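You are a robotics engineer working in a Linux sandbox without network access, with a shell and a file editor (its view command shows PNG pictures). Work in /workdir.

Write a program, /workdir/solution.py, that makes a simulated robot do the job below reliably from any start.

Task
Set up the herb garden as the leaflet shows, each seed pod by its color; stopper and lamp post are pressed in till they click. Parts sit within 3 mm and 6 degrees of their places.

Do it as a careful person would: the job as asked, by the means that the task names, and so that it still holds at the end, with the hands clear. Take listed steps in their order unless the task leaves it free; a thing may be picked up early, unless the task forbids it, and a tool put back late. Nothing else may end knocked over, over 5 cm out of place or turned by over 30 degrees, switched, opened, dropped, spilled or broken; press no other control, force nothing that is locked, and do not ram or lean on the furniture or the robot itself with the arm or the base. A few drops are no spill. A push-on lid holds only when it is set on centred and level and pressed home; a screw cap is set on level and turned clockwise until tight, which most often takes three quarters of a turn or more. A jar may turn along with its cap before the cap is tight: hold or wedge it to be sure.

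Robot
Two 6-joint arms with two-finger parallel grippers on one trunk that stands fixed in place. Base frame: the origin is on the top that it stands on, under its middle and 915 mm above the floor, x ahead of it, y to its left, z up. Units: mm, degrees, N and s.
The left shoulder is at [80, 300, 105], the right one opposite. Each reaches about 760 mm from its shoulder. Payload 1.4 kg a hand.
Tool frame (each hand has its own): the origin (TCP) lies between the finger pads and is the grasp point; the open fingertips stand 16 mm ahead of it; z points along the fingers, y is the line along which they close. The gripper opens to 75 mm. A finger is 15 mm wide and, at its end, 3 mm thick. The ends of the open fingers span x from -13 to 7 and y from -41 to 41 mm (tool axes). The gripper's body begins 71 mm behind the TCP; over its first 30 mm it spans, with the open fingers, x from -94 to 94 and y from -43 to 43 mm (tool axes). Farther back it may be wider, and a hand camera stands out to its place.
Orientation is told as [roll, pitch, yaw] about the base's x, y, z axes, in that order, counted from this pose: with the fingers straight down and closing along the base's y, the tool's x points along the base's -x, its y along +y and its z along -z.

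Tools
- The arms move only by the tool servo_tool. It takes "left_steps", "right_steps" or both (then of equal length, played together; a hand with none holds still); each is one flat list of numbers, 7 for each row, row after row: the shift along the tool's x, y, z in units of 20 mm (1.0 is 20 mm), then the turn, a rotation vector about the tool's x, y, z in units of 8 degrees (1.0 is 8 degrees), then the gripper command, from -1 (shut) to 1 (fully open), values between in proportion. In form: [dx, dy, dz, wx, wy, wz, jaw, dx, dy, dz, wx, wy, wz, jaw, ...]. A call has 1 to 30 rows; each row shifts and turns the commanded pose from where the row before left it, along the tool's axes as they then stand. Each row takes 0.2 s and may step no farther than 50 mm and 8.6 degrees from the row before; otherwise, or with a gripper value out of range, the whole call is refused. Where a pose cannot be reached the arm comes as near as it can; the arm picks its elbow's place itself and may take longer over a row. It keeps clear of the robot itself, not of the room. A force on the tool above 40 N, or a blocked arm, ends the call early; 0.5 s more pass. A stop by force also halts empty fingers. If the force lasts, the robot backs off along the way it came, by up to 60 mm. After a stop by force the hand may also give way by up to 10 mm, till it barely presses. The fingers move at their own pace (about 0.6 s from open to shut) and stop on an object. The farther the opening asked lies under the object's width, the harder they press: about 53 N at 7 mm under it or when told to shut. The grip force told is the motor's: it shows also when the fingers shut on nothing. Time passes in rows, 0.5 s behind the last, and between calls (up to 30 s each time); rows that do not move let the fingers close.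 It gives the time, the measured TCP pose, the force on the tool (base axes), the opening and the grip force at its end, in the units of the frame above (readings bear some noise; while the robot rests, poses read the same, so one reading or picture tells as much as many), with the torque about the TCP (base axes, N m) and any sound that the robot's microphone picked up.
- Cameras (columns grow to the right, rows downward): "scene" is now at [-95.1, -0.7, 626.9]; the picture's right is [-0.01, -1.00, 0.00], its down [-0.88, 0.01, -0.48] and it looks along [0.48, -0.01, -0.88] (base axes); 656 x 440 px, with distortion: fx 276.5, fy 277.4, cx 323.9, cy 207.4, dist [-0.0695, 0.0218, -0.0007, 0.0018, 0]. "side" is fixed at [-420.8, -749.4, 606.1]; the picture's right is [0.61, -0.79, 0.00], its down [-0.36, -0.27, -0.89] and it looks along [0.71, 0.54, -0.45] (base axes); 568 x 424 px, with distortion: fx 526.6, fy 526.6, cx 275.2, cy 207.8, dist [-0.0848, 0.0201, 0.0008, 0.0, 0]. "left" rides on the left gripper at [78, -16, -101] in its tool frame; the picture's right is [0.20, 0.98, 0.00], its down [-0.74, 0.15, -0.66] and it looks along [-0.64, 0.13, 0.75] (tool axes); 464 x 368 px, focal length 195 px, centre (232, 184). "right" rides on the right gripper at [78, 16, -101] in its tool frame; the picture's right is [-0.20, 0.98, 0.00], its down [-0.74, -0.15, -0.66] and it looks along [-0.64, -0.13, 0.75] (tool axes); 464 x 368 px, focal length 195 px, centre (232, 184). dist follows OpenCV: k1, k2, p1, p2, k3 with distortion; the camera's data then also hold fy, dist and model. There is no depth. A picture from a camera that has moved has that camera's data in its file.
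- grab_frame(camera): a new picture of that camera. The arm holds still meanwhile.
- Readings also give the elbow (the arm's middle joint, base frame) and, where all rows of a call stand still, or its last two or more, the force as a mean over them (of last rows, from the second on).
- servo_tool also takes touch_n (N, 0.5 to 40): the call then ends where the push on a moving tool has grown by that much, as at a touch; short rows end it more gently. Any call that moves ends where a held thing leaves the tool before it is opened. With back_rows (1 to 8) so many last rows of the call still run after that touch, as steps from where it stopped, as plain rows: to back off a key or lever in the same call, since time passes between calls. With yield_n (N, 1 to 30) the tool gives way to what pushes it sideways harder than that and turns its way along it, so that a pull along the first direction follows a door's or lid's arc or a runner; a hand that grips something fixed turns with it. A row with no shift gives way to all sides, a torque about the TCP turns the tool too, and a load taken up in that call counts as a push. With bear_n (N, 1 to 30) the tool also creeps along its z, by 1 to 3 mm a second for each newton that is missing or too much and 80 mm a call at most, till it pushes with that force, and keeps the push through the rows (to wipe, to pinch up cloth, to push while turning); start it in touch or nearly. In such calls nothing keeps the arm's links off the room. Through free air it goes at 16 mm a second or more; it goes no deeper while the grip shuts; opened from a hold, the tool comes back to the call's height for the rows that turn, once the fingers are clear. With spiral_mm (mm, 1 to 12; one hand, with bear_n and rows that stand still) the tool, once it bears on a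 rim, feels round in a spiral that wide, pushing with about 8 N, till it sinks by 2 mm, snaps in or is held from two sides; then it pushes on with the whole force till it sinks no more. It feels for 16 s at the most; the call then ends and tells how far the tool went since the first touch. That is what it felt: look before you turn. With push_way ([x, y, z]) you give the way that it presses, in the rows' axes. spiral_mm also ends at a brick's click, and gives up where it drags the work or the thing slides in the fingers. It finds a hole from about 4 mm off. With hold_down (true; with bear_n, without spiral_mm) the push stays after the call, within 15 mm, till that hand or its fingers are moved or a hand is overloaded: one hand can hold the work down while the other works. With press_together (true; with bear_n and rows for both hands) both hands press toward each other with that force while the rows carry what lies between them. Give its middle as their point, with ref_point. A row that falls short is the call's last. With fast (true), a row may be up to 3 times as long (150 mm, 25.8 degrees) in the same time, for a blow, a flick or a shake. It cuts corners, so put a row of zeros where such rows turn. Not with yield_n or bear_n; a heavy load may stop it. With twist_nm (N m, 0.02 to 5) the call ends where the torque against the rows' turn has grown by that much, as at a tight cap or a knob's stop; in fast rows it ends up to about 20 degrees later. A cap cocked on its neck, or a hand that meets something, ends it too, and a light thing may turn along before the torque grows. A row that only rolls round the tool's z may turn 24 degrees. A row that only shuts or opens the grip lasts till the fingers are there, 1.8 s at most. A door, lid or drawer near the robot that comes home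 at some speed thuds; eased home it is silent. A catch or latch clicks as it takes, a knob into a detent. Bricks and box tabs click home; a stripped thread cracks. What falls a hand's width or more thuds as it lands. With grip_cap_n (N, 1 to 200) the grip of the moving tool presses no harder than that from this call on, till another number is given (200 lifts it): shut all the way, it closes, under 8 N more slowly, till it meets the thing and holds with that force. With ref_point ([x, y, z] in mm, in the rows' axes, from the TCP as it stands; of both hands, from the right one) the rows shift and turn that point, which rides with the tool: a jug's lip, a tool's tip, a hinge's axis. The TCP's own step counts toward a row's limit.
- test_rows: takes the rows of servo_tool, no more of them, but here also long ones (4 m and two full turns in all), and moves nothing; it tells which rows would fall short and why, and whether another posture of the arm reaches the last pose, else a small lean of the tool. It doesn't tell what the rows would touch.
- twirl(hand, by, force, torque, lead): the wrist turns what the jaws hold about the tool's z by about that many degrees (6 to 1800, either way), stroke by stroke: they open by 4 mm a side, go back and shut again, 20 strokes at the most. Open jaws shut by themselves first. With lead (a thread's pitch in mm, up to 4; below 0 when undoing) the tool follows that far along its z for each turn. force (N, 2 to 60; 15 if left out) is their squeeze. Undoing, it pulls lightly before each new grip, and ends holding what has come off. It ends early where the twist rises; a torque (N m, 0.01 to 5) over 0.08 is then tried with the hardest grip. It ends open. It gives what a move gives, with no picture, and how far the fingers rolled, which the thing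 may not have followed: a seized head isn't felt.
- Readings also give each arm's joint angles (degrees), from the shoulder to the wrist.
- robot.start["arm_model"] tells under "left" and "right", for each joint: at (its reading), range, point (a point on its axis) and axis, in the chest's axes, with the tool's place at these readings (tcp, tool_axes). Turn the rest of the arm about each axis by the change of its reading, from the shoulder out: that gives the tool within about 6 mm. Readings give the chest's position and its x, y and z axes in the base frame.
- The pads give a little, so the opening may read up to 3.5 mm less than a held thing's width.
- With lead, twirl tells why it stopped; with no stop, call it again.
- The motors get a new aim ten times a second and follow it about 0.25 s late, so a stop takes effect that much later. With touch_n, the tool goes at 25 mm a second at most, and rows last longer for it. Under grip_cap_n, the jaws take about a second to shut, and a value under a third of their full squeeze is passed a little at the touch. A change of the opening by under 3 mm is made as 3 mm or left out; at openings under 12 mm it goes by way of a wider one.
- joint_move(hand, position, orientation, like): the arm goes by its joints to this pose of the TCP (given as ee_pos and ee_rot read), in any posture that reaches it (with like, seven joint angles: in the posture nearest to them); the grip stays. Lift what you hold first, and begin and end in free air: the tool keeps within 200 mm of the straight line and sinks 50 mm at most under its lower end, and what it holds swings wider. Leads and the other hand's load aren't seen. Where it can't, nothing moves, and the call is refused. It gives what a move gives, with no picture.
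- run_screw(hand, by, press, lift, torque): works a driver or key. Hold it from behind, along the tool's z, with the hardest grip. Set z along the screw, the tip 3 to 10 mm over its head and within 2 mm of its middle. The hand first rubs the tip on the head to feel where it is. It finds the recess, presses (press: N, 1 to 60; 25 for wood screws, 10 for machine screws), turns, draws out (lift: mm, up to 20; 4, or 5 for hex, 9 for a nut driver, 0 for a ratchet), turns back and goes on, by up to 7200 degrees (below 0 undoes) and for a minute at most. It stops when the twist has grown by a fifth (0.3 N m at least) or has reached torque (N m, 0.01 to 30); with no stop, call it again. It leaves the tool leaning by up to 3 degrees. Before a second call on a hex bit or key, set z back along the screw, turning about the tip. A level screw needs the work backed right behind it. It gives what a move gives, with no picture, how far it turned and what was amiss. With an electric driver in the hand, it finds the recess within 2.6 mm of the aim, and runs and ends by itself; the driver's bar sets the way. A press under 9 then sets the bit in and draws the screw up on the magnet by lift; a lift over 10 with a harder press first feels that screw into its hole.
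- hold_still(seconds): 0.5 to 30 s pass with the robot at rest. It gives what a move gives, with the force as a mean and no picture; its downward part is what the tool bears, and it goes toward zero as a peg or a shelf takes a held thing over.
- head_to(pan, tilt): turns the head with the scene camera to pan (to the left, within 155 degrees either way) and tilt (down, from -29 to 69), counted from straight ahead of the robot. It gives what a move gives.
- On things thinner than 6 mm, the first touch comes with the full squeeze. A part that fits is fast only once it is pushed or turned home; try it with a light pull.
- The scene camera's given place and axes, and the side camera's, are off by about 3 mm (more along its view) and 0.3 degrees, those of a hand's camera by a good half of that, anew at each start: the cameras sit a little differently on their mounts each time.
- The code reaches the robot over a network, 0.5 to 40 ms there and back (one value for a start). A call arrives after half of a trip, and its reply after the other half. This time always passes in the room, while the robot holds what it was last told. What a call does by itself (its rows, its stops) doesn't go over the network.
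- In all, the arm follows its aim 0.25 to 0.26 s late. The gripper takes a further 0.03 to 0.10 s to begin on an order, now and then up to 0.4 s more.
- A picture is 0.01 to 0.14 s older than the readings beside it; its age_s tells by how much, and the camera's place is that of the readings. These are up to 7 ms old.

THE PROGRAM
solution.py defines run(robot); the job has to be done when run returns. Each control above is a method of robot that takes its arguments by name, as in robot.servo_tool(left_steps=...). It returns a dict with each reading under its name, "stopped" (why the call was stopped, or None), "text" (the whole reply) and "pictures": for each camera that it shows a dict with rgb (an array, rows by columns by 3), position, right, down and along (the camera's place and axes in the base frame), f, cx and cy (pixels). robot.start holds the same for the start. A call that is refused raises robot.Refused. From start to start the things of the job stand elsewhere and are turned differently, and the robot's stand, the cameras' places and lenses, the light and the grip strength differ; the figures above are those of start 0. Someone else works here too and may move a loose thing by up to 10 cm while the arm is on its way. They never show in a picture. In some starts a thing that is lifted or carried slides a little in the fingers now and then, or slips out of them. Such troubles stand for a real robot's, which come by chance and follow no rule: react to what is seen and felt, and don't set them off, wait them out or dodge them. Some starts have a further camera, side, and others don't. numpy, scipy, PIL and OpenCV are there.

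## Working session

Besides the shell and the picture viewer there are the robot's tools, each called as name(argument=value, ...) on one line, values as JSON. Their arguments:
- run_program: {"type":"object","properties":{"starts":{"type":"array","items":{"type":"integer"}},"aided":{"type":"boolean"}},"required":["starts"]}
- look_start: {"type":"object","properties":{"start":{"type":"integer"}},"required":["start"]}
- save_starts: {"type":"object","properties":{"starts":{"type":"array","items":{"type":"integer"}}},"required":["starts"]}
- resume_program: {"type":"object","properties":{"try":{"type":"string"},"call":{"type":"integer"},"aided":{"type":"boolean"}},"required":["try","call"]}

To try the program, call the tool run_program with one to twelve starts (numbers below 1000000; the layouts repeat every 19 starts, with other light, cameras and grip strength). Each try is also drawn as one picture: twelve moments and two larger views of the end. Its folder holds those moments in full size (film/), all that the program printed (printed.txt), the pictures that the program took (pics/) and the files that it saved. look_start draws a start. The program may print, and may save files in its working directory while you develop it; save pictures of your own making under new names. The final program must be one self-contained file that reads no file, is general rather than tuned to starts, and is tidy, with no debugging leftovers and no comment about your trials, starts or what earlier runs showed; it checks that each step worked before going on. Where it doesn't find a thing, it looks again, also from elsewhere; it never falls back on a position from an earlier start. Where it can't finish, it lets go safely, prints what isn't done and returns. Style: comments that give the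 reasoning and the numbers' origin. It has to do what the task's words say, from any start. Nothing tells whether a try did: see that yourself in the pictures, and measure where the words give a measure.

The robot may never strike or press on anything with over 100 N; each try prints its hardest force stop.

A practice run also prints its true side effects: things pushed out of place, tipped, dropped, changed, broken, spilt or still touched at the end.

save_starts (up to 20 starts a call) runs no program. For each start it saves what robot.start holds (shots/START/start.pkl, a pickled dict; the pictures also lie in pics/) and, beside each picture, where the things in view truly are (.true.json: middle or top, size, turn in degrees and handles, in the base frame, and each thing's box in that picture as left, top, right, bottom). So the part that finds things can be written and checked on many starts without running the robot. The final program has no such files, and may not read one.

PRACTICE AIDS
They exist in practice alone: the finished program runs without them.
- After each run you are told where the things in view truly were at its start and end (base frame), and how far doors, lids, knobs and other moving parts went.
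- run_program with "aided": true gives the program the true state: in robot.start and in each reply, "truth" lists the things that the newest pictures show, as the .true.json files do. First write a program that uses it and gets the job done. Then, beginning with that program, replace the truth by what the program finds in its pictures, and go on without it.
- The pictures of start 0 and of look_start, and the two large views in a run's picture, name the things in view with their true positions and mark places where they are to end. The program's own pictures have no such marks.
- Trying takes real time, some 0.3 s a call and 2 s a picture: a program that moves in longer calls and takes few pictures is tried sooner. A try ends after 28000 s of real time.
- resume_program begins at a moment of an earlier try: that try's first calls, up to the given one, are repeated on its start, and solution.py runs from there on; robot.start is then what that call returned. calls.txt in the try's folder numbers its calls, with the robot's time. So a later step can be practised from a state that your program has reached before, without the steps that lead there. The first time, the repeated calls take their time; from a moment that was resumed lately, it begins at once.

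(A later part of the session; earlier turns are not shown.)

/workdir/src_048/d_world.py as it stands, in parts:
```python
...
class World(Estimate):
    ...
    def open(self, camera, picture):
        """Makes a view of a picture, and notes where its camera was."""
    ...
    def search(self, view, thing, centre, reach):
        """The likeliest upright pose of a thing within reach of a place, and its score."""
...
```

View /workdir/v/a.png

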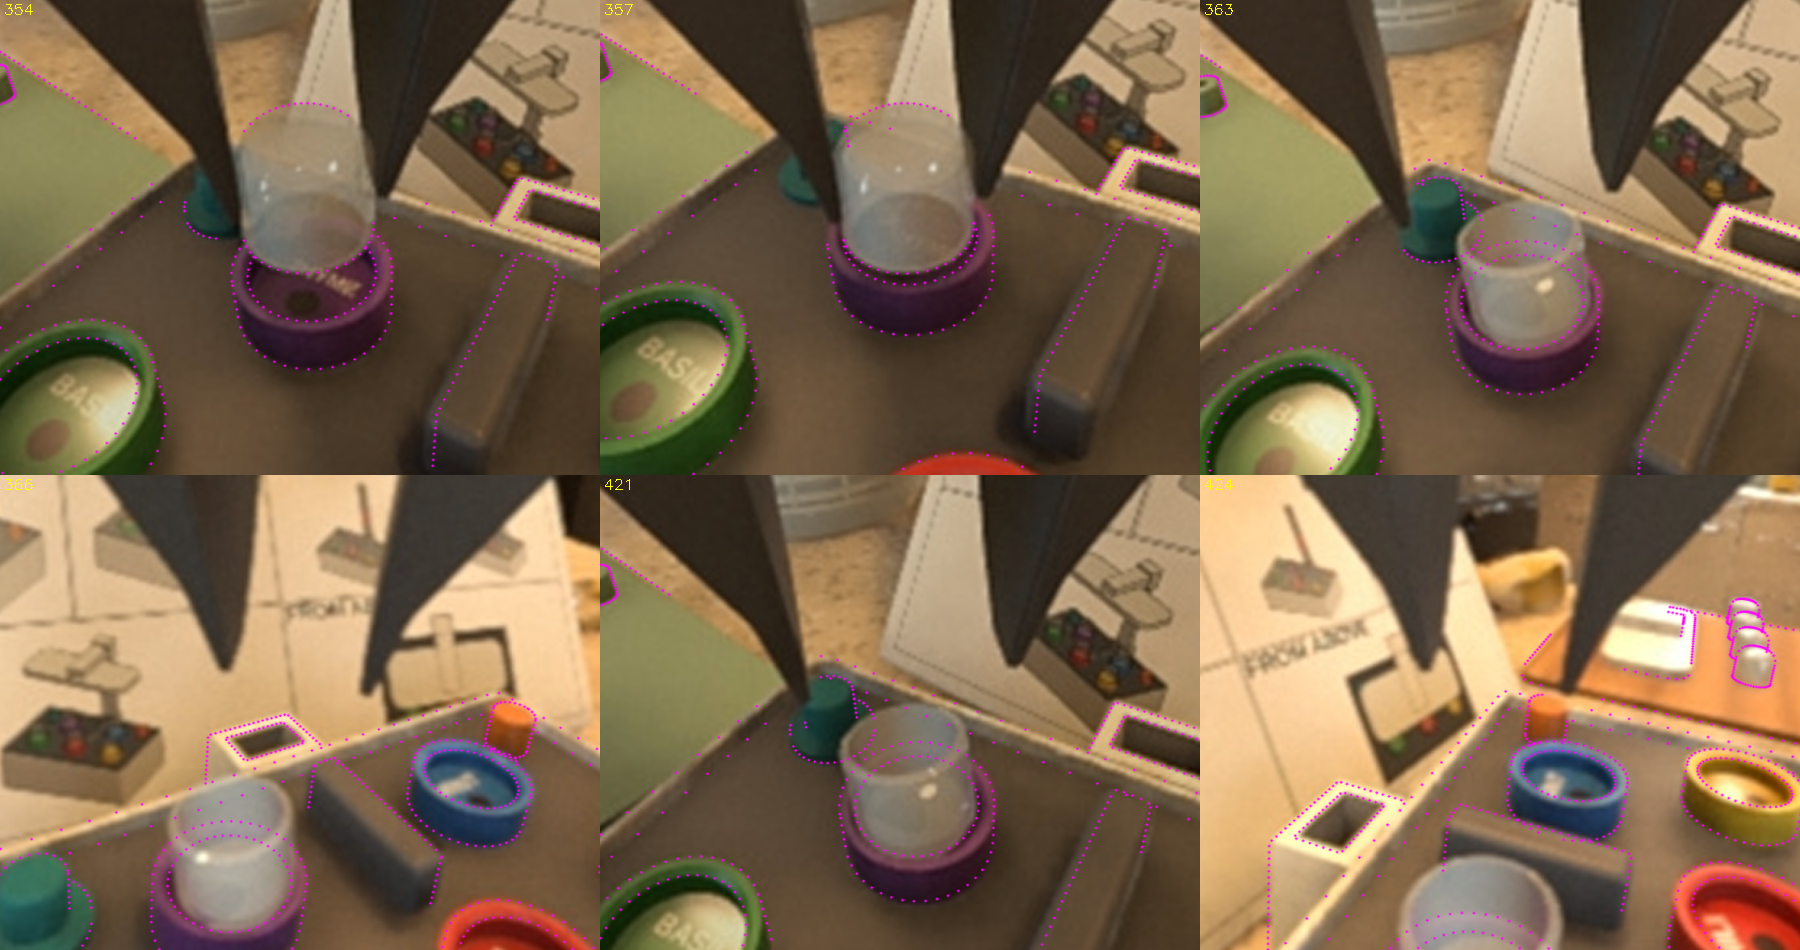

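```bash
cd /workdir && sed -n 280,322p src/g_job.py; cat src/e_arm.py
```

```text
        for height in np.array([7, 5.5, 4, 4]) + self.step.entry + level + 2 * funnel:
            self.glide(self.over(height, short, 1), step=1.5)
            goal = self.lined_up(height, short, 1)
            if length((self.part.pose @ self.nose - goal @ self.nose)[:2, 3]) < (1.5 if funnel else .9):
                return

    def dip(self):
        """Sets a corner into the rim, slides it to the walls and rights the part. Returns whether they held it."""
        over, entry, (short, level, outward, down) = self.over, self.step.entry, self.step.slide
        self.glide(over(entry + level, short, 1), step=1.5, push=0)
        self.show('touch')
        self.glide(over(entry + level - .5, short, 1), step=.2, push=self.force(0, down))
        self.show('down')
        self.glide(over(entry + level - 1, 0, 1), step=.6, push=self.force(outward, down))
        self.show('slid')
        if length(self.offset[:2]) > 10:
            return False
        # It sinks as it is righted, so that the corner cannot jump out again.
        self.glide(over(max(min(self.offset[2], entry) - 7, 0)), step=1, push=self.force(outward / 2, down))
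        self.show('righted')
        return length(self.offset[:2]) < 12

    def enter(self):
        """Lowers the part into its rim. Returns whether it went in."""
        entry, (short, level) = self.step.entry, self.step.slide[:2]
        depth = min(entry, 14) if any(self.step.tilt) else 6  # pressed on a rim by 6 mm, the arm gives about 3 N
        self.glide(self.over(entry + level + 12, short, 1), step=3)
        if not self.look_again():
            return False
        self.show('seen')
        self.close_in()
        if any(self.step.tilt) and not self.dip():
            return False
        self.glide(self.over(entry - depth), step=1.5, push=0)
        if self.step.twist and self.offset[2] > entry - depth / 2:
            self.wiggle()
        self.touched()
        self.show('sunk')
        if depth < 14:  # so small a step may be the part's sliding in the fingers
            self.look()
        self.show('IN' if self.offset[2] < entry - depth / 2 else 'BLOCKED')
        if self.offset[2] > entry - depth / 2:
            return False


# ---------------------------------------------------------------------- arms

class Trouble(Exception):
    """Something did not work out."""


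class Arm:
    """One arm's kinematics and motions, in terms of the angles that it reads.

    Each joint is a spring that drags its link against dry friction, so a link stays
    put while its command is within a band round it. The figures were measured by
    pressing on the counter and by watching small steps with the hand's camera.
    """

    JOINTS = [0, 1, 3, 4, 5, 6]  # the third of the seven told joints does not exist
    STIFFNESS = np.radians([80, 80, 80, 10, 10, 10])  # N m a degree
    BACKLASH = np.array([.15, 0, 0, 0, .1, .1])  # gravity takes it out of the three others

    def __init__(self, robot, side):
        self.robot, self.side = robot, side
        model = robot.start['arm_model'][side]
        chest = from_axes(robot.start['chest position'], robot.start['chest axes'])
        self.zero = np.array(model['at'])[self.JOINTS]
        self.limits = np.array(model['range'])[self.JOINTS].T
        self.limits[0, 2] = 33  # with a straighter elbow the wrist no longer follows its command
        self.axes = unit(np.array(model['axis'])[self.JOINTS]) @ chest[:3, :3].T
        self.pivots = at(chest, np.array(model['point'])[self.JOINTS])
        self.tool = chest @ from_axes(model['tcp'], model['tool_axes'])
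        self.twists = np.zeros((6, 4, 4))
        for twist, axis, pivot in zip(self.twists, self.axes, self.pivots):
            twist[:3] = np.c_[skew(axis), np.cross(pivot, axis)]
        self.joints, self.clicked, self.partner = self.zero, False, None
        self.holding = 0  # the width of what the fingers hold
        self.take(robot.start)
        self.aim = self.read  # the commanded pose, which the rows step on from
        self.astray = False  # after a stop, it is only surely known once synced in free air
        self.jaw, self.push = 1., np.zeros(6)
        # The friction bands' middles and half widths are kept up to date as it moves.
        self.middle, self.band = np.zeros(6), np.array([.35, 1, .8, .7, .65, .55])

    def take(self, reply):
        """Notes the readings of a reply."""
        turn = Rotation.from_euler('xyz', reply[self.side + '_ee_rot'], degrees=True)
        self.settle(frame(reply[self.side + '_ee_pos'], turn.as_rotvec(degrees=True)) @ HAND_DOWN)
        self.width = reply[self.side + '_width']
        self.clicked |= 'snap' in reply['text'] or 'click' in reply['text']
        note(force=(self, reply))

    def settle(self, read):
        """Notes the read pose. The motors' angles follow from it finer than they are told."""
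        motors = self.solve(read, spare=None)[0]
        self.joints = np.clip(self.joints, motors - self.BACKLASH, motors + self.BACKLASH)
        self.read, self.pose = read, self.forward(self.joints)[0]

    def forward(self, joints):
        """Tool poses, Jacobians and pivots for one set or a stack of joint angles."""
        angle = np.radians(joints - self.zero)[..., None, None]
        turns = np.eye(4) + np.sin(angle) * self.twists + (1 - np.cos(angle)) * (self.twists @ self.twists)
        links = np.stack(list(itertools.accumulate(np.moveaxis(turns, -3, 0), np.matmul)), -3)
        pose = links[..., 5, :, :] @ self.tool
        axes = (links[..., :3, :3] @ self.axes[..., None])[..., 0]
        pivots = (links[..., :3, :3] @ self.pivots[..., None])[..., 0] + links[..., :3, 3]
        shifts = np.radians(np.cross(axes, pose[..., None, :3, 3] - pivots))
        return pose, np.swapaxes(np.concatenate([shifts, axes], -1), -1, -2), pivots

    def solve(self, poses, spare=2.5):
        """Joint angles for one pose or a stack, and by how much they miss (mm + degrees).

        Each joint keeps spare degrees from its limit, where the place is kept and the
        orientation gives way. Without spare, the posture next to the present one is meant.
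        """
        goals = poses.reshape(-1, 4, 4)
        joints = np.tile(self.joints, (len(goals), 1))
        if spare is not None:
            # Start from the elbow-up posture that is turned toward the goal.
            wrists = at(goals, at(inv(self.tool), self.pivots[5])) - self.pivots[0]
            bearing = np.degrees(np.arctan2(wrists[:, 1], wrists[:, 0]))
            heading = np.degrees(np.arctan2(-goals[:, 0, 1], goals[:, 1, 1]))
            joints[:] = [0, 15, 70, 55, 90, 0]
            joints[:, 0] = bearing * self.axes[0, 2]
            joints[:, 5] = np.clip(wrap(bearing - heading), -100, 100) * (self.axes[5] @ self.tool[:3, 2])
        low, high = (-360, 360) if spare is None else self.limits + [[spare], [-spare]]
        weight = np.array([1, 1, 1, .5, .5, .5])
        for _ in range(40):  # damped least squares, without the joints that press on a limit
            pose, jacobian, _ = self.forward(joints)
            error = six(goals @ inv(pose))
            error[:, :3] = goals[:, :3, 3] - pose[:, :3, 3]
            step = np.zeros_like(joints)
            for _ in range(2):
                free = ~((joints <= low) & (step < 0) | (joints >= high) & (step > 0))
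                rows = jacobian * weight[:, None] * free[:, None]
                normal = rows.swapaxes(1, 2) @ rows + 1e-3 * np.eye(6)
                step = np.linalg.solve(normal, rows.swapaxes(1, 2) @ (error * weight)[..., None])[..., 0]
            joints = np.clip(joints + step * 15 / np.maximum(abs(step).max(1), 15)[:, None], low, high)
            if abs(step).max() < .003:
                break
        miss = length(error[:, :3]) + length(error[:, 3:])
        return joints.reshape(poses.shape[:-2] + (6,)), miss.reshape(poses.shape[:-2])

    def sweep(self, start, end):
        """Joint angles from one posture to another, easing in and out."""
        way = self.forward(np.linspace(start, end, 9))[0]
        steps = six(inv(way[:-1]) @ way[1:])
        # Easing makes the longest row 1.6 times the mean, which is then still within a row's limits.
        count = int(max(length(steps[:, :3]).sum() / 25, length(steps[:, 3:]).sum() / 4.5)) + 2
        share = (1 - np.cos(np.linspace(0, np.pi, count + 1)[1:, None])) / 2
        return start + share * (end - start)

    def follow(self, path, push=None):
        """Moves through joint angles, leading each joint by its friction.

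        A joint that is not to move is commanded to the middle of its band, where the
        command's jitter cannot shift it. With push, the springs are wound up as well.
        """
        way, anchor, idle, orders = np.zeros(6), self.joints, np.full(6, np.inf), []
        # The shoulder's friction grows with its load; its band is kept for a reach of 350 mm.
        loads = np.ones((len(path), 6))
        loads[:, 1] = length(self.forward(path)[0][:, :2, 3] - self.pivots[0, :2]).clip(200) / 350
        for joints, load in zip(path, loads):
            moved = abs(joints - anchor) > .1
            way, anchor = np.where(moved, np.sign(joints - anchor), way), np.where(moved, joints, anchor)
            idle = np.where(moved, 0, idle + 1)
            orders.append(joints + self.middle + way * self.band * load)
        if push is not None:
            orders = orders + np.linspace(self.push, push + np.zeros(6), len(path) + 1)[1:]
        self.push = np.zeros(6) + (0 if push is None else push)
        self.joints = path[-1] - way  # so that the links end trailing their motors
        arrived = self.command(self.forward(np.array(orders))[0])
        if push is None and arrived and abs(path[-1] - self.joints).max() < 3:
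            # What the joints fall short of a free move corrects their bands, a little at a time.
            short = np.clip(path[-1] - self.joints, -.6, .6) * (idle < 4)
            self.middle = np.clip(self.middle + .25 * short, -2, 2)
            self.band = np.clip(self.band + .3 * way * short, .2, 2)
        return arrived

    def wind_up(self, point, force):
        """How far the commands must lead the joints for a force at a point of the tool."""
        pose, jacobian, _ = self.forward(self.joints)
        wrench = np.r_[np.degrees(force), np.cross(pose[:3, :3] @ point, force)] / 1000
        return jacobian.T @ wrench / self.STIFFNESS

    def command(self, poses, **options):
        """Sends the commanded pose through these poses. Returns whether nothing stopped it."""
        rows, aim = [], self.aim
        for pose in [*poses, poses[-1], poses[-1]]:  # two still rows let the arm come to rest
            # A row may step 50 mm and 8.6 degrees at most.
            way = six(inv(aim) @ pose)
            for left in range(int(max(length(way[:3]) / 48, length(way[3:]) / 8.3)) + 1, 0, -1):
                step = np.round(six(inv(aim) @ pose) / left, 6)
                aim = aim @ nudge(step)
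                rows.append([*step[:3] / 20, *step[3:] / 8, self.jaw])
        for first in range(0, len(rows), 30):
            steps = np.ravel(rows[first:first + 30]).tolist()
            reply = self.robot.servo_tool(**{self.side + '_steps': steps}, **options)
            self.take(reply)
            self.aim, stopped = aim, reply['stopped'] or 'out of reach' in reply['text']
            if stopped:  # a stop resets the commands of both arms
                self.partner.sync()
                self.sync()
                self.astray = True
                break
        if self.holding and self.width < self.holding - 5:  # the pads give by 3.5 mm at most
            self.holding = 0
            raise Trouble('it slipped out of the fingers')
        return not stopped

    def sync(self):
        """Sets the commanded pose to the read one, where it is not known."""
        self.aim, self.astray, self.middle, self.push = self.read, False, np.zeros(6), np.zeros(6)
        turn = Rotation.from_matrix((self.aim @ HAND_DOWN)[:3, :3]).as_euler('xyz', degrees=True)
        try:
            place = self.aim[:3, 3].tolist()
            self.take(self.robot.joint_move(hand=self.side, position=place, orientation=turn.tolist()))
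        except self.robot.Refused as refusal:
            print('The', self.side, 'arm goes on from where it is:', refusal)

    def grip(self, opening, **options):
        """Moves the fingers toward an opening in mm, with the arm relaxed."""
        relaxed = self.forward(self.joints + self.middle)[0]
        self.push = np.zeros(6)
        self.command([relaxed])
        self.set_jaw(opening)
        self.holding = 0
        self.command([relaxed], **options)

    def set_jaw(self, opening):
        """The opening that the fingers take up during the next motion."""
        self.jaw = float(np.clip(opening / 37.5 - 1, -1, 1))
```

```bash
cd /workdir && cat src/f_gardener.py; cat dev/hook.py
```

```text
# --------------------------------------------------------- seeing and moving

HEAD_TILT = 52  # shows the counter from the arms' feet to the leaflet
AHEAD = np.array([300., 0, 0])  # the middle of what both arms reach, where a search for the tank begins


def edge_points(corners, spacing=9):
    """Points along the edges of a convex hull."""
    faces = ConvexHull(corners).simplices
    pairs = {tuple(sorted(pair)) for face in faces for pair in itertools.combinations(face, 2)}
    return np.vstack([np.linspace(corners[a], corners[b], int(length(corners[a] - corners[b]) / spacing) + 2)
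                      for a, b in sorted(pairs)])


def gap(poses, points, hulls):
    """How far points that ride on each of these poses stay from convex hulls, less 15 mm for the arms' errors."""
    planes = [ConvexHull(hull).equations for hull in hulls]
    return np.min([(at(poses, points) @ sides[:, :3].T + sides[:, 3]).max(-1).min(-1) for sides in planes], 0) - 15


class Gardener:
    """The robot's eyes and hands, in terms of where things truly are."""

    def __init__(self, robot):
        self.robot = robot
        self.arms = {side: Arm(robot, side) for side in SIGN}
        for side, arm in self.arms.items():
            arm.partner = self.arms[OTHER[side]]
        self.world = World(robot.start, self.arms)
        self.done = set()  # the steps that are done

    def look(self, camera):
        """Takes a picture and learns from it."""
        view = self.world.open(camera, self.robot.grab_frame(camera=camera)['pictures'][camera])
        self.world.observe(view)
        return view

    def face(self, point):
        """Turns the head, which stands 150 mm behind the origin, toward a point on the counter."""
        pan = np.clip(np.degrees(np.arctan2(point[1], point[0] + 150)), -60, 60)
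        self.robot.head_to(pan=float(pan), tilt=HEAD_TILT)

    def spot(self, view, thing, centre, reach):
        """Searches a view for a thing that stands loose. Returns whether it is found."""
        world, before = self.world, self.world.save()
        pose, score = world.search(view, thing, np.array(centre, float), reach)
        note('   spot', thing.name, '%.2f' % score, six(pose) if pose is not None else None)
        if score > CLEAR:
            if thing.round:  # its turn does not show, but it is laid out square to its tray
                pose = flat(*pose[:3, 3], yaw_of(world['board' if pose[1, 3] < 0 else 'mat'].pose))
            world.put(thing, None, pose, spreads(4, .3, .1, 0 if thing.round else 4))
            if world.align(view, world.riders(thing)):
                return True
        world.restore(before)
        return False

    def survey(self):
        """Finds what can be seen from above, with the arms out of the way."""
        world = self.world
        for side, arm in self.arms.items():
            arm.sync()
            self.park(side)
        for side, tray in (('left', world['mat']), ('right', world['board'])):
            for pan in (24, 36, 12, 48):
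                self.robot.head_to(pan=pan * SIGN[side], tilt=HEAD_TILT)
                view = self.look('scene')
                if not world['tank'].located:
                    self.spot(view, world['tank'], AHEAD, 300)
                if self.spot(view, tray, AHEAD + (0, 380 * SIGN[side], 0), 300):
                    break
            else:
                raise Trouble('the %s cannot be found' % tray.name)
            names = [step.part for step in STEPS if step.side == side]
            for thing in sorted(world.things, key=lambda thing: -thing.radius):
                if thing.name in STANDS and thing.name in names:
                    play = spreads(.5, .3, .5, 0 if thing.round else 1)
                    world.put(thing, tray, flat(*STANDS[thing.name], TRAY_TOP), play)
                elif thing.name in names:
                    self.spot(view, thing, tray.place, 220)
        if not world['tank'].located:
            next(self.sightings('left', world['tank'], AHEAD))

    def sightings(self, side, thing, near):
        """Looks for a thing from one place after another, pausing whenever it seems found."""
        tank = thing.name == 'tank'
        for camera, reach in self.lookouts(side, near, tank):
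            thing.located = thing.located and tank  # the arms go on avoiding the tank's old place
            view = self.look(camera)
            if self.spot(view, thing, near, 150 if thing.located else reach):
                for twin in self.world.things:
                    if twin.name == thing.name and not twin.located:
                        self.spot(view, twin, near, reach)
                yield
        raise Trouble('the %s cannot be found' % thing.name)

    def lookouts(self, side, near, large):
        """Brings one camera after another to bear on a place. Gives each, and how far round to search.

        Someone may move a thing by 100 mm; what has fallen may lie farther off.
        """
        self.face(near)
        yield 'scene' if large else side, 130
        for arm in SIGN if large else [side]:
            self.park(arm)
        yield 'scene', 250
        side = OTHER[side] if self.held(side) else side
        for shift in ((0, 0, 0), (0, 90, 0), (0, -90, 0), (-90, 0, 0), (90, 0, 0)):
            self.watch(side, near * (1, 1, 0) + shift, 250, 60)
            yield side, 250

    def hand(self, side):
        """A hand's true pose."""
        self.world.follow_arms()
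        return self.world.hands[side].pose

    def held(self, side):
        return [thing for thing in self.world.known if thing.parent is self.world.hands[side]]

    def body(self, side, opening):
        """Points all over a hand and what it holds, in the tool frame."""
        points = [edge_points(hull) for hull in hand_hulls(opening, side)]
        for thing in self.held(side):
            points += [at(thing.local, block.rim[::2] + height * UP) for block in thing.blocks
                       for height in np.linspace(block.bottom, block.top, 2 + int((block.top - block.bottom) / 30))]
        return np.vstack(points)

    def bulk(self, side, joints):
        """Corners of the convex pieces of an arm at these joint angles, and of what it holds."""
        hand, hulls = self.world.hand_at(side, joints), self.world.robot_hulls(side, joints)
        return hulls + [at(hand @ thing.local, block.corners) for thing in self.held(side) for block in thing.blocks]

    def clearance(self, poses, points, apart=()):
        """How far points that ride on each of these poses stay from the things that stand around."""
        points = at(poses, points)
        room = points[..., 2].min(-1) - TRAY_TOP
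        for thing in self.world.known:
            if thing not in apart and thing.parent not in self.world.hands.values():
                local = at(inv(thing.pose), points)
                for block in thing.blocks:
                    if block.solid:
                        room = np.minimum(room, block.distance(local).min(-1))
        return room

    def line(self, side, start, end, step):
        """Joint angles that take a hand along a straight line, without its start."""
        way = six(inv(start) @ end)
        count = int(max(length(way[:3]) / step, length(way[3:]) / min(step, 4))) + 1
        poses = np.array([start @ nudge(way * (i + 1) / count) for i in range(count)])
        return self.world.joints_for(side, poses)[0]

    def glide(self, side, goals, step, push=None):
        """Moves a hand straight through some poses, by so many mm a row. Returns whether nothing stopped it."""
        poses = [self.hand(side), *goals]
        path = np.vstack([self.line(side, a, b, step) for a, b in zip(poses, poses[1:])])
        arrived = self.arms[side].follow(path, push)
        self.world.follow_arms()
        note('   glide', six(inv(goals[-1]) @ self.hand(side)), self.arms[side].force)
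        return arrived

    def travel(self, side, goal):
        """Takes a hand up, across and down to a pose, as low as leaves 18 mm for its sag and lag."""
        arm, start, plans = self.arms[side], self.hand(side), []
        points, hulls = self.body(side, arm.width)[::2], self.bulk(OTHER[side], arm.partner.joints)
        for height in (0, 120, 150, 180, 220, 260, 300, 340, 380):
            up = self.line(side, start, raised(start, max(height - start[2, 3], 0)), 15)
            above = raised(goal, max(height - goal[2, 3], 0))
            across = arm.sweep(up[-1], self.world.joints_for(side, above)[0])
            path = np.vstack([up, across, self.line(side, above, goal, 12)])
            # A load may slide down in the fingers. The way stays over the tank's height everywhere,
            # since someone may have moved the tank.
            poses = raised(self.world.hand_at(side, across), -10 * bool(arm.holding))
            rooms = np.array([self.clearance(poses, points).min(), at(poses, points)[..., 2].min() - TANK_TOP,
                              gap(self.world.hand_at(side, path), points, hulls).min()])
            plans.append((length((18 - rooms).clip(0)) + height / 200, path))
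            note('      way', height, rooms) if rooms.min() < 18 and height > 290 else 0
            if rooms.min() > 18:
                break
        arrived = arm.follow(min(plans, key=lambda plan: plan[0])[1])
        self.world.follow_arms()
        note('   travel', side, goal[:3, 3], 'cost %.1f of %d' % (min(plan[0] for plan in plans), len(plans)), six(inv(goal) @ self.hand(side)))
        if arm.astray:
            arm.sync()
        if not arrived:
            raise Trouble('the arm was stopped on its way')

    def strain(self, side, poses):
        """A cost for poses that an arm reaches badly: out of reach, near a joint's limit or near its own foot."""
        arm = self.arms[side]
        joints, miss = self.world.joints_for(side, poses)
        spare = np.minimum(*(abs(joints - limit) for limit in arm.limits)).min(-1)
        # By test_rows, the robot keeps the hand's camera 80 mm from the column under the shoulder.
        read, _, pivots = arm.forward(joints)
        camera = at(read, self.world.mounts[side][:3, 3]) - pivots[..., 1, :]
        crowding = (88 - np.hypot(length(camera[..., :2]), camera[..., 2].clip(0))).clip(0)
        return miss * 5 + (8 - spare).clip(0) + (joints[..., 5] / 50) ** 2 + crowding ** 2 / 4

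    def viewpoint(self, side, point, distance, dip, hulls):
        """A pose from which a hand's camera sees a point from about this far, looking down by dip.

        It is the best of some hundred drawn ones, in reach, in room and in view.
        """
        draw = functools.partial(self.world.random.uniform, size=400)
        out = point - self.arms[side].pivots[0]
        headings = np.degrees(np.arctan2(out[1], out[0])) + draw(-15, 50) * -SIGN[side]
        # The fingers hide what lies over 25 degrees from the tool's z, except to their sides.
        aside = draw(-.5, .5)
        sights = unit(np.c_[-draw(.1, .45) - 2 * (abs(aside) - .3).clip(0) * draw(0, 2), aside, 1 + 0 * aside])
        ranges = distance * draw(1, 2)
        targets = self.world.mounts[side][:3, 3] + sights * ranges[:, None]
        poses = np.array([hand_pose(point, heading, lean) @ frame(-target)
                          for heading, lean, target in zip(headings, draw(10, 55), targets)])
        points = self.body(side, self.arms[side].width)[::3]
        hulls = [*hulls, *self.bulk(OTHER[side], self.arms[side].partner.joints)]
        room = np.minimum(self.clearance(poses, points), gap(poses, points, hulls))
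        overreach = (at(poses, points)[..., 0].max(1) - BACK).clip(0)
        dips = np.degrees(np.arcsin((at(poses, self.world.mounts[side][:3, 3]) - point)[:, 2] / ranges))
        costs = self.strain(side, poses) + (30 - room).clip(0) + overreach + ranges / 20 + abs(dips - dip) / 3
        note('   watch cost %.1f room %.0f range %.0f' % (costs.min(), room[costs.argmin()], ranges[costs.argmin()]))
        return poses[costs.argmin()]

    def watch(self, side, point, distance, dip, hulls=()):
        """Takes an empty hand to a viewpoint, or to another one if it does not get there."""
        for _ in range(3):
            with contextlib.suppress(Trouble):
                return self.travel(side, self.viewpoint(side, point, distance, dip, hulls))
        raise Trouble('the %s hand gets to no viewpoint' % side)

    def around(self, side, bearing, radius):
        """A pose high over everything, at a bearing outward from an arm's shoulder."""
        turn = flat(*self.arms[side].pivots[0, :2], yaw=bearing * SIGN[side])
        return turn @ hand_pose((radius, 0, 300), 0, 40)

    def bearing(self, side):
        """How far outward an arm is swung from straight ahead."""
        out = self.hand(side)[:3, 3] - self.arms[side].pivots[0]
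        return np.degrees(np.arctan2(out[1], out[0])) * SIGN[side]

    def make_room(self, side):
        """Takes the other hand away from the tank, and brings this one forward if it is parked."""
        other = OTHER[side]
        rest = self.around(other, 0, 230)
        if self.bearing(other) < 60 and length((self.hand(other) - rest)[:3, 3]) > 40:
            self.travel(other, rest)
        if self.bearing(side) > 90:
            self.travel(side, self.around(side, 60, 260))

    def park(self, side):
        """Swings an arm out to its side, where it hides nothing from the head's camera."""
        arm = self.arms[side]
        if self.bearing(side) < 95:
            self.travel(side, self.around(side, max(self.bearing(side), 0), 300))
        stops = [arm.joints, *arm.solve(np.array([self.around(side, 105, 300), self.around(side, 105, 430)]))[0]]
        arm.follow(np.vstack([arm.sweep(a, b) for a, b in zip(stops, stops[1:])]))

    def retire(self, side):
        """Takes a hand clear of everything. What it still holds is first lowered till it touches, and let go."""
        arm = self.arms[side]
        try:
            if arm.holding:
                for _ in range(40):
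                    lowest = at(self.hand(side), self.body(side, arm.width))[:, 2].min()
                    goal = raised(self.hand(side), -10)
                    if lowest < TRAY_TOP or not self.glide(side, [goal], 2, 0):
                        break
                    if self.hand(side)[2, 3] > goal[2, 3] + 5:
                        break
                arm.grip(75)
                self.glide(side, [raised(self.hand(side), 60)], 4)
            self.park(side)
        except (Trouble, self.robot.Refused) as trouble:
            print('The %s hand stays where it is, as %s.' % (side, trouble))


# ---- development hook (not part of the final program)
import io as _io, zlib as _zl, pickle as _pickle, time as _time, os as _os, traceback as _tb
np.set_printoptions(precision=1, suppress=True, linewidth=170)
_out = None
def tilt_of(pose): return np.degrees(np.arccos(np.clip(pose[2, 2], -1, 1)))
def note(*a, force=None):
    if force:
        s, r = force; s.force = np.array(r.get(s.side + '_mean force', r[s.side + '_contact_force'])); return
    print(*a, file=_out, flush=True)
class _Pk(_pickle.Pickler):
    def persistent_id(s, o):
        if o is REC: return 'robot'
        if isinstance(o, type) and o.__name__ in globals() and globals()[o.__name__] is o and o.__module__ == Gardener.__module__: return 'c:' + o.__name__
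        if isinstance(o, Node) and 0: return None
        if isinstance(o, Step): return 'p:%d' % STEPS.index(o)
        if type(o) is list and len(o) and type(o[0]) is Block: return 's:' + next(k for k, v in SHAPES.items() if v is o)
    def reducer_override(s, o):
        if type(o).__module__ == Gardener.__module__ and type(o).__name__ in ('Gardener', 'Arm', 'World', 'Node', 'Joints', 'Thing'):
            return object.__new__, (type(o),), o.__dict__
        return NotImplemented
class _Un(_pickle.Unpickler):
    def persistent_load(s, p): return REC if p == 'robot' else globals()[p[2:]] if p[0] == 'c' else STEPS[int(p[2:])] if p[0] == 'p' else SHAPES[p[2:]]
def checkpoint(g, tag=None):
    n = BASE + REC.n
    try:
        with open('state_%d.pkl' % n, 'wb') as f: _Pk(f).dump(g)
    except Exception as e: note('no checkpoint', e)
    note('## call', n, 't %.0f' % (_time.time() - T0))
    if STOP is not None and len(g.done) >= STOP: raise SystemExit
class _Rec:
    def __init__(s, robot):
        s.r = robot; s.start = robot.start; s.Refused = robot.Refused; s.n = 0; s.truth = None
    def __getattr__(s, name):
        def call(**k):
            s.n += 1
            r = getattr(s.r, name)(**k); s.last = r
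            if name == 'grab_frame': s.truth = r.get('truth'); s.tn = s.n
            extra = [l for l in r['text'].split('\n') if not l.startswith(('t:', 'left_', 'right_', 'chest', 'head pan', 'left joints', 'right joints')) and l]
            if extra and name != 'grab_frame': note('      text:', ' | '.join(extra)[:400])
            return r
        return call
_look = Gardener.look
def _seen(g, camera, *a, **k):
    n = BASE + REC.n + 1; _os.makedirs('lk', exist_ok=True)
    b = _io.BytesIO(); _Pk(b).dump(g)
    v = _look(g, camera, *a, **k)
    p = dict(REC.last['pictures'][camera]); p['rgb'] = cv2.imencode('.jpg', p['rgb'], [cv2.IMWRITE_JPEG_QUALITY, 96, cv2.IMWRITE_JPEG_SAMPLING_FACTOR, cv2.IMWRITE_JPEG_SAMPLING_FACTOR_444])[1]
    px = np.vstack([np.zeros((0, 2))] + [g.world.outline(v, t).pixels for t in g.world.known]).astype(np.float32)
    with open('lk/%d.pkl' % n, 'wb') as f: _pickle.dump((_zl.compress(b.getvalue(), 3), camera, p, REC.truth, px), f)
    REC.view = v
    note('   look %d %s' % (n, camera), ' '.join('%s %.2f' % (t.name.split()[0], s) for t, (s, w) in v.fits.items() if s < .25 and w > 25 or t.parent in g.world.hands.values()), '| all %.2f' % (sum(s * w for s, w in v.fits.values()) / max(1, sum(w for s, w in v.fits.values()))))
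    return v
Gardener.look = _seen
_run = run
def run(robot):
    global _out, REC, T0, BASE
    _out = open('out.txt', 'w'); REC = _Rec(robot); T0 = _time.time(); c = _time.process_time(); BASE = 0
    try:
        if RESUME and robot.start['t'] > 1:
            BASE = int(RESUME.split('_')[-1][:-4]); g = _Un(open(RESUME, 'rb')).load()
            globals().get('FIX', id)(g)
            work(g)
        else: _run(REC)
    except SystemExit: pass
    except Exception: note(_tb.format_exc()); print(_tb.format_exc()[-400:])
    finally: print('calls', REC.n, 'real %.0f cpu %.0f' % (_time.time() - T0, _time.process_time() - c))

def _show(e, tag):
    extra = ''
    if REC.truth and REC.n == REC.tn:
        t = [x for x in REC.truth if e.part.name.split()[-1] in x['name']]
        t = min(t, key=lambda x: length(np.array(x['centre']) - e.part.place), default=None)
        if t: extra = 'TRUE %s z%d t%d y%d' % (t['centre'][:2], t['foot_top_z'][0], t['tilt'], t['yaw'] + 90)
    if tag in ('released', 'UNSEEN'): extra += ' sc%.2f' % REC.view.score(e.part)
    note('  ', tag, e.offset, e.arm.force, extra)
Errand.show = _show
```

```bash
cd /workdir && d=$(ls -d runs/048*226*); echo $d; awk '/== dome purple/{f=1} f{print; n++} n>48{exit}' $d/out.txt | cut -c1-190; grep -n "^35[5-9]\|^36[0-3]" $d/calls.txt | cut -c1-250
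```

```text
runs/048_start226
== dome purple pod
   plan cost 0.0 lean 18 back 0 turn 0 spin 45
   travel right [ 292.3 -300.    99.6] cost 0.6 of 2 [ 2.8  1.5 -0.7  0.3  0.3  0. ]
   look 341 right  | all 0.68
   glide [ 0.8 -0.2 -0.4  0.1  0.  -0.3] [-0.1  1.7  2.4]
   look 343 right  | all 0.68
   glide [-0.5  0.9 -1.8 -0.1 -0.3 -0.1] [-0.2  1.   2.4]
   glide [ 0.7  0.3  0.6 -0.1  0.3 -0. ] [-2.1 -0.   0.5]
   width 29.0
   look 348 right  | all 0.66
   in hand [-1.   0.3 -0.9  0.1  0.2  0.1]
   glide [ 2.2  0.4 -0.4  0.  -0.3 -0. ] [-0.   0.5 -2.8]
   look 350 right dome 0.61 | all 0.66
   travel right [328.   84.1 137.8] cost 0.8 of 3 [-1.3  0.7  2.4 -0.   0.2 -0. ]
   look 352 right dome 0.46 | all 0.60
   hover [ 1.1 -0.1 29.2  0.2  0.8 -0. ] [5.  6.  2.5] TRUE [330.0, 90.0] z106 t1 y54
   glide [-1.4 -0.4 -1.6 -0.  -0.5  0.2] [6.2 7.3 3.1]
   look 354 right dome 0.45 | all 0.59
   seen [ 0.3 -0.  18.6  0.2 -0.3  0. ] [6.2 7.3 3.1] TRUE [330.0, 89.0] z96 t1 y53
   glide [ 1.5  0.6 -0.   0.  -0.2  0.1] [5.4 6.8 2.5]
   glide [ 0.5 -0.   4.3  0.   0.4  0. ] [-5.5 -7.3 -3.5]
   look 357 right dome 0.56 | all 0.60
   hangs [ 0.1  0.3  7.6 -0.1  0.2  0. ] [-5.5 -7.3 -3.5] TRUE [329.0, 89.0] z85 t0 y54
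   glide [ 1.3  0.4  1.9 -0.2  0.2 -0.1] [4.8 7.3 2.3]
   IN [-0.8  0.4 -0.7  0.1  0.2 -0. ] [4.8 7.3 2.3] 
   glide [-0.2 -0.   1.4  0.  -0.1 -0. ] [-5.4 -7.8 -4.5]
   look 363 right  | all 0.58
   poll right upright 0.44 leaning 0.54 tilt 23
   polled [ 0. -0. -0. -0.  0. -0.] [-5.4 -7.8 -4.5] TRUE [331.0, 88.0] z73 t172 y31
   travel right [ 290.2 -300.2  300. ] cost 0.8 of 3 [ 0.2 -2.6 -2.2  0.9 -0.1  0.1]
   watch cost 8.6 room 35 range 171
   travel left [326.2  83.1 158.7] cost 0.0 of 1 [ 2.  -0.2  1.7  0.2  0.6  0.1]
   look 366 left  | all 0.60
   poll left upright 0.45 leaning 0.56 tilt 19
   polled [0. 0. 0. 0. 0. 0.] [1.2 1.9 3.5] TRUE [331.0, 88.0] z73 t172 y31
!! TROUBLE it does not sit right
   glide [-1.2 -0.4 -0.7  0.1 -0.6  0. ] [-0.6  0.1 -3.4]
   travel left [290.2 299.8 300. ] cost 0.0 of 1 [ 0.2 -0.4  0.7  0.  -0.9 -0.2]
   plan cost 3.9 lean 32 back 0 turn 30 spin 15
   travel right [330.4  84.7 172.4] cost 0.0 of 1 [-2.9  0.7  0.2 -1.2 -3.9 -0. ]
   look 373 right  | all 0.60
   glide [ 3.  -1.   4.5  0.1  0.5 -0. ] [ 0.6 -0.3  2.1]
   look 375 right  | all 0.59
   glide [ 1.6 -0.5  0.4  0.1  0.4 -0.1] [5.9 6.8 2.6]
   width 30.7
   look 379 right  | all 0.60
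   in hand [-1.2 -0.2 -4.  -0.2  0.7  0. ]
   glide [ 1.3 -0.6  2.6  0.   0.1 -0. ] [-5.6 -7.8 -4.4]
   look 381 right dome 0.43 | all 0.60
355:355 670.1 s servo_tool
356:356 671.4 s servo_tool
357:357 671.4 s grab_frame
358:358 674.0 s servo_tool
359:359 675.2 s servo_tool
360:360 676.3 s servo_tool
361:361 678.8 s hold_still
362:362 681.5 s servo_tool
363:363 681.6 s grab_frame
```

```bash
cd /workdir && cat > dev/t80.py <<'EOF'
import glob,re,sys,numpy as np
rows=[]
for d in sorted(glob.glob('/workdir/runs/04[0-9]*')+glob.glob('/workdir/runs/03[7-9]*')):
    try: L=open(d+'/out.txt').read().split('\n')
    except: continue
    cur=None;last=None
    for i,l in enumerate(L):
        if l.startswith('=='): cur=l
        if cur and 'dome' in cur:
            if l.strip().startswith('IN '):
                v=[float(x) for x in re.findall(r'-?\d+\.?\d*',l.split('TRUE')[0])]
                last=v
            if l.strip().startswith('polled') and last is not None:
                m=re.search(r'z(\d+) t(\d+)',l)
                rows.append((d.split('/')[-1],cur[8:],last,m and int(m[1]),m and int(m[2]))); last=None
print(len(rows))
z=np.array([r[2][2] for r in rows]); print(np.percentile(z,[0,1,5,25,50,75,95,100]))
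for r in rows:
    if r[4] is None or r[4]>6 or r[2][2]<.2: print(r)
EOF
python dev/t80.py
```

```text
114
[-2.8   -2.474 -1.04   0.525  1.4    2.     2.835  3.4  ]
('043_start202', 'blue pod', [-0.4, 0.1, 0.0, 0.0, 0.1, -0.0, 0.1, -0.2, 2.5], 76, 0)
('043_start203', 'green pod', [0.8, 0.4, 0.1, -0.0, 0.1, 0.0, 2.0, 6.9, 1.6], 76, 0)
('043_start208', 'red pod', [0.1, 0.1, -0.1, -0.0, -0.1, -0.0, 1.4, 3.9, 2.1], 76, 0)
('043_start212', 'purple pod', [-1.1, 0.1, -2.8, 0.1, 0.6, -0.0, -0.1, -0.7, 4.0], 76, 0)
('043_start212', 'blue pod', [-0.3, -0.6, -0.4, -0.1, 0.3, 0.0, 2.0, 1.3, 1.6], 76, 0)
('043_start213', 'yellow pod', [-0.3, 0.4, -0.3, 0.2, 0.2, -0.0, -0.3, 0.2, 1.9], 76, 0)
('043_start214', 'blue pod', [-0.8, 0.2, -2.3, 0.2, 0.8, -0.0, -0.2, 1.0, 4.0], 76, 0)
('043_start216', 'purple pod', [-0.5, -0.9, -0.4, -0.3, 0.2, 0.0, 5.8, 6.7, 2.5], 76, 0)
('043_start216', 'yellow pod', [0.6, 0.7, -0.9, -0.1, 0.1, 0.0, -0.2, 0.5, 2.5], 76, 0)
('043_start217', 'purple pod', [0.4, -0.3, -0.1, -0.2, 0.4, 0.0, 4.8, 7.2, 2.5], 76, 0)
('043_start217', 'red pod', [-0.7, 0.4, -2.5, 0.3, 0.4, -0.0, -0.8, -1.1, 4.5], 76, 0)
('043_start217', 'yellow pod', [0.0, -0.0, -1.3, 0.4, 0.5, -0.0, 0.4, 0.3, 2.4], 76, 0)
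('048_start219', 'purple pod', [-0.2, 0.0, -0.2, 0.0, 0.3, -0.0, 3.6, 4.7, 3.5], 76, 0)
('048_start219', 'blue pod', [-0.8, 0.5, -0.1, 0.0, -0.0, 0.0, 2.2, 1.9, 3.6], 76, 0)
('048_start219', 'red pod', [-0.3, 0.2, -0.3, 0.2, 0.3, -0.0, 1.5, 3.4, 2.1], 76, 0)
('048_start219', 'yellow pod', [-0.4, 0.8, -0.8, 0.1, 0.1, -0.0, 0.6, -0.0, 2.4], 76, 0)
('048_start221', 'red pod', [-0.6, 1.0, -0.0, 0.1, 0.1, -0.0, 0.9, 1.0, 2.4], 76, 0)
('048_start222', 'red pod', [-0.1, 1.4, -0.6, 0.2, 0.3, -0.0, 1.1, 3.7, 3.3], 76, 0)
('048_start223', 'blue pod', [0.5, 0.2, -1.7, 0.1, 0.4, -0.0, -0.3, -1.0, 2.1], 76, 0)
('048_start223', 'yellow pod', [-0.6, 0.5, -1.6, 0.3, 0.4, -0.0, -1.2, -1.1, 3.0], 76, 0)
('048_start226', 'purple pod', [-0.8, 0.4, -0.7, 0.1, 0.2, -0.0, 4.8, 7.3, 2.3], 73, 172)
('048_start226', 'purple pod', [1.4, 0.9, 1.7, -0.0, -0.2, -0.0, 4.8, 7.6, 3.1], 73, 171)
('048_start226', 'purple pod', [2.0, 0.0, -0.3, 0.0, -0.4, 0.0, -2.4, -3.6, -0.0], 76, 180)
('048_start226', 'purple pod', [1.4, -0.0, 1.7, -0.0, -0.2, -0.0, 3.3, 5.2, 1.9], 73, 172)
```

```bash
cd /workdir; ls dev; grep -l "grip_cap_n" dev/*.py src_0*/*.py; ls runs | sed 's/_start.*//' | sort | uniq -c | tr '\n' ' '
```

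```text
c1.py
c2.py
c3.py
c4.py
cal2.pkl
calib.py
crop.py
dcrop.py
e20.py
e21.py
e22.py
e23.py
err0.pkl
ex1.py
ex2.py
ex3.py
expA.py
expB.py
expC.py
expD.py
expE.py
expF.py
f_job_old.py
fit_board.pkl
fit_mat.pkl
fit_tank.pkl
fix1.py
geo.py
gv.py
hook.py
jam.py
k1.py
k2.py
k3.py
kin.py
lay.pkl
leads.pkl
lib0.py
lk.py
o.sh
plot.py
probe.py
replay.py
rl.py
sc.py
see.py
stat.py
sub.py
sum.py
survey.py
sv.py
t1.py
t10.py
t11.py
t2.py
t20.py
t21.py
t22.py
t23.py
t24.py
t25.py
t26.py
t27.py
t28.py
t29.py
t3.py
t30.py
t31.py
t32.py
t33.py
t34.py
t35.py
t36.py
t37.py
t38.py
t39.py
t4.py
t40.py
t41.py
t42.py
t43.py
t44.py
t45.py
t46.py
t47.py
t48.py
t49.py
t5.py
t50.py
t51.py
t52.py
t53.py
t54.py
t55.py
t56.py
t57.py
t58.py
t59.py
t6.py
t60.py
t61.py
t62.pkl
t62.py
t63.py
t64.py
t65.py
t66.py
t7.py
t70.py
t71.py
t72.py
t73.py
t8.py
t80.py
t9.py
tw.py
vis0.py
x1.py
x10.py
x11.py
x2.py
x3.py
x7.py
x8.py
x9.py
dev/expF.py
dev/f_job_old.py
dev/x11.py
src_030/g_job.py
src_034/g_job.py
src_037/g_job.py
src_040/g_job.py
src_043/g_job.py
src_047/g_job.py
src_048/g_job.py
      1 002       1 003       1 004       1 005       1 006       3 008       4 009       1 010       1 011       1 012       1 013       1 014       1 015       1 016       1 017       1 018       1 019       1 020       1 021       1 022       1 023       1 024       1 025       1 026       4 027      10 028       1 029      12 030       4 031       2 032       2 033      12 034      12 035       1 036      12 037      12 038       1 039       1 040      12 041       6 042      12 043       1 044       1 045       1 046       1 047      12 048 
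```

```bash
cd /workdir && cat dev/x11.py | head -80; echo ------; for s in src_034 src_037 src_040 src_043; do echo "#### $s"; awk '/^class Dropping/{f=1} /^class Turning/{f=0} f' $s/g_job.py | grep -n -A12 "def let_go\|def release\|def sink" | cut -c1-160 | head -50; done
```

```text
# drop statistics: lift a seated dome a little and let it go, many times
import json as _js
def cycles(e, count, log):
    g, arm, part = e.gardener, e.arm, e.part; rng = np.random.default_rng(len(g.done) + int(REC.start['left_ee_pos'][0]))
    name = {'green': 'basil', 'red': 'chili', 'yellow': 'dill', 'purple': 'thyme', 'blue': 'mint'}[e.base.name.split()[0]]
    def state():
        _look(g, 'right'); t = REC.last['truth']
        pods = {x['name'].split()[0]: x for x in t if 'seed' in x['name']}
        d = min((x for x in t if 'dome' in x['name']), key=lambda x: length(np.array(x['centre'][:2]) - pods[name]['centre'][:2]))
        return {k: x['yaw'] for k, x in pods.items()}, (np.array(d['centre']) - pods[name]['centre']).tolist(), d['tilt'], d['yaw']
    grip = flat(yaw=e.spin) @ e.grip
    last = state()
    for i in range(count):
        h, squeeze = VARIANTS[rng.integers(len(VARIANTS))]
        e.settle()
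        for _ in range(3):
            if length((e.hand - e.seat @ grip)[:3, 3]) > 1.5: e.glide(e.seat @ grip, step=3)
        arm.grip(0, grip_cap_n=squeeze); w = arm.width
        h0 = e.hand; nose = inv(h0) @ e.seat
        aside = rng.normal(size=2).clip(-2, 2) * .5
        e.glide(raised(h0, 12), flat(*aside, max(h, 8)) @ h0, step=3)
        for _ in range(3):
            off = six(inv(e.seat) @ e.hand @ nose)
            if off[2] > h + 1: e.glide(flat(*aside * (h > 7), h) @ h0, step=1.5)
        off = six(inv(e.seat) @ e.hand @ nose); f = arm.force
        part.located = False
        arm.grip(e.opening)
        now = state()
        print(_js.dumps(dict(pod=name, i=i, h=h, sq=squeeze, w=w, off=off.round(1).tolist(), f=f.tolist(), d=now[1], tilt=now[2], dyaw=wrap(now[3] - last[3]),
              spin=[wrap(now[0][k] - last[0][k]) for k in now[0] if k in last[0]], own=wrap(now[0][name] - last[0][name]), n=REC.n)), file=log, flush=True)
        last = now
        if length(now[1][:2]) > 4 or now[2] > 5: break
    e.settle(); e.glide(raised(e.hand, 30), step=4)
def work(g):
    log = open('cycles.txt', 'w')
    for step in STEPS:
        note('==', step.part, step.base)
        if step.part == 'deck': persist(functools.partial(Turning, g, TURN))
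        if step.part == 'post': return
        if step.part != 'dome': persist(functools.partial(Errand, g, step)); continue
        e = Dropping(g, step)
        try: e.run(); cycles(e, COUNT, log)
        except Trouble as t:
            note('!! TROUBLE', t); e.abandon(); g.world.put(e.part, e.base, np.eye(4), np.zeros(6)); e.settle()
VARIANTS = [(h, s) for h in (2, 6, 9.5) for s in (8, 25)]
COUNT = 50
------
#### src_034
#### src_037
#### src_040
#### src_043
39:    def sink(self):
40-        """Lowers the dome past the rim's chamfer. Returns whether it has got there."""
41-        for _ in range(3):
42-            self.glide(self.over(1.5), step=1.5, push=0)
43-            if self.offset[2] < 3.5:
44-                self.show('IN')
45-                return True
46-        self.show('BLOCKED')
47-        return False
48-
49:    def let_go(self):
50-        """Leaves the open fingers round the dome for a moment, as it may set the light pod rattling."""
51-        self.arm.grip(self.opening)
52-        self.gardener.robot.hold_still(seconds=2)
53-        self.glide(raised(self.hand, self.clear), step=4)
54-
55-    def sits(self):
56-        """Tries all rests on the pictures. A lean toward a camera hardly shows, so in doubt the hands take turns."""
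57-        gardener, part, sums = self.gardener, self.part, 0
58-        for side, distance in ((self.side, 0), (OTHER[self.side], 130), (self.side, 130), (OTHER[self.side], 180)):
59-            self.settle()
60-            if distance:
61-                gardener.make_room(side)
```

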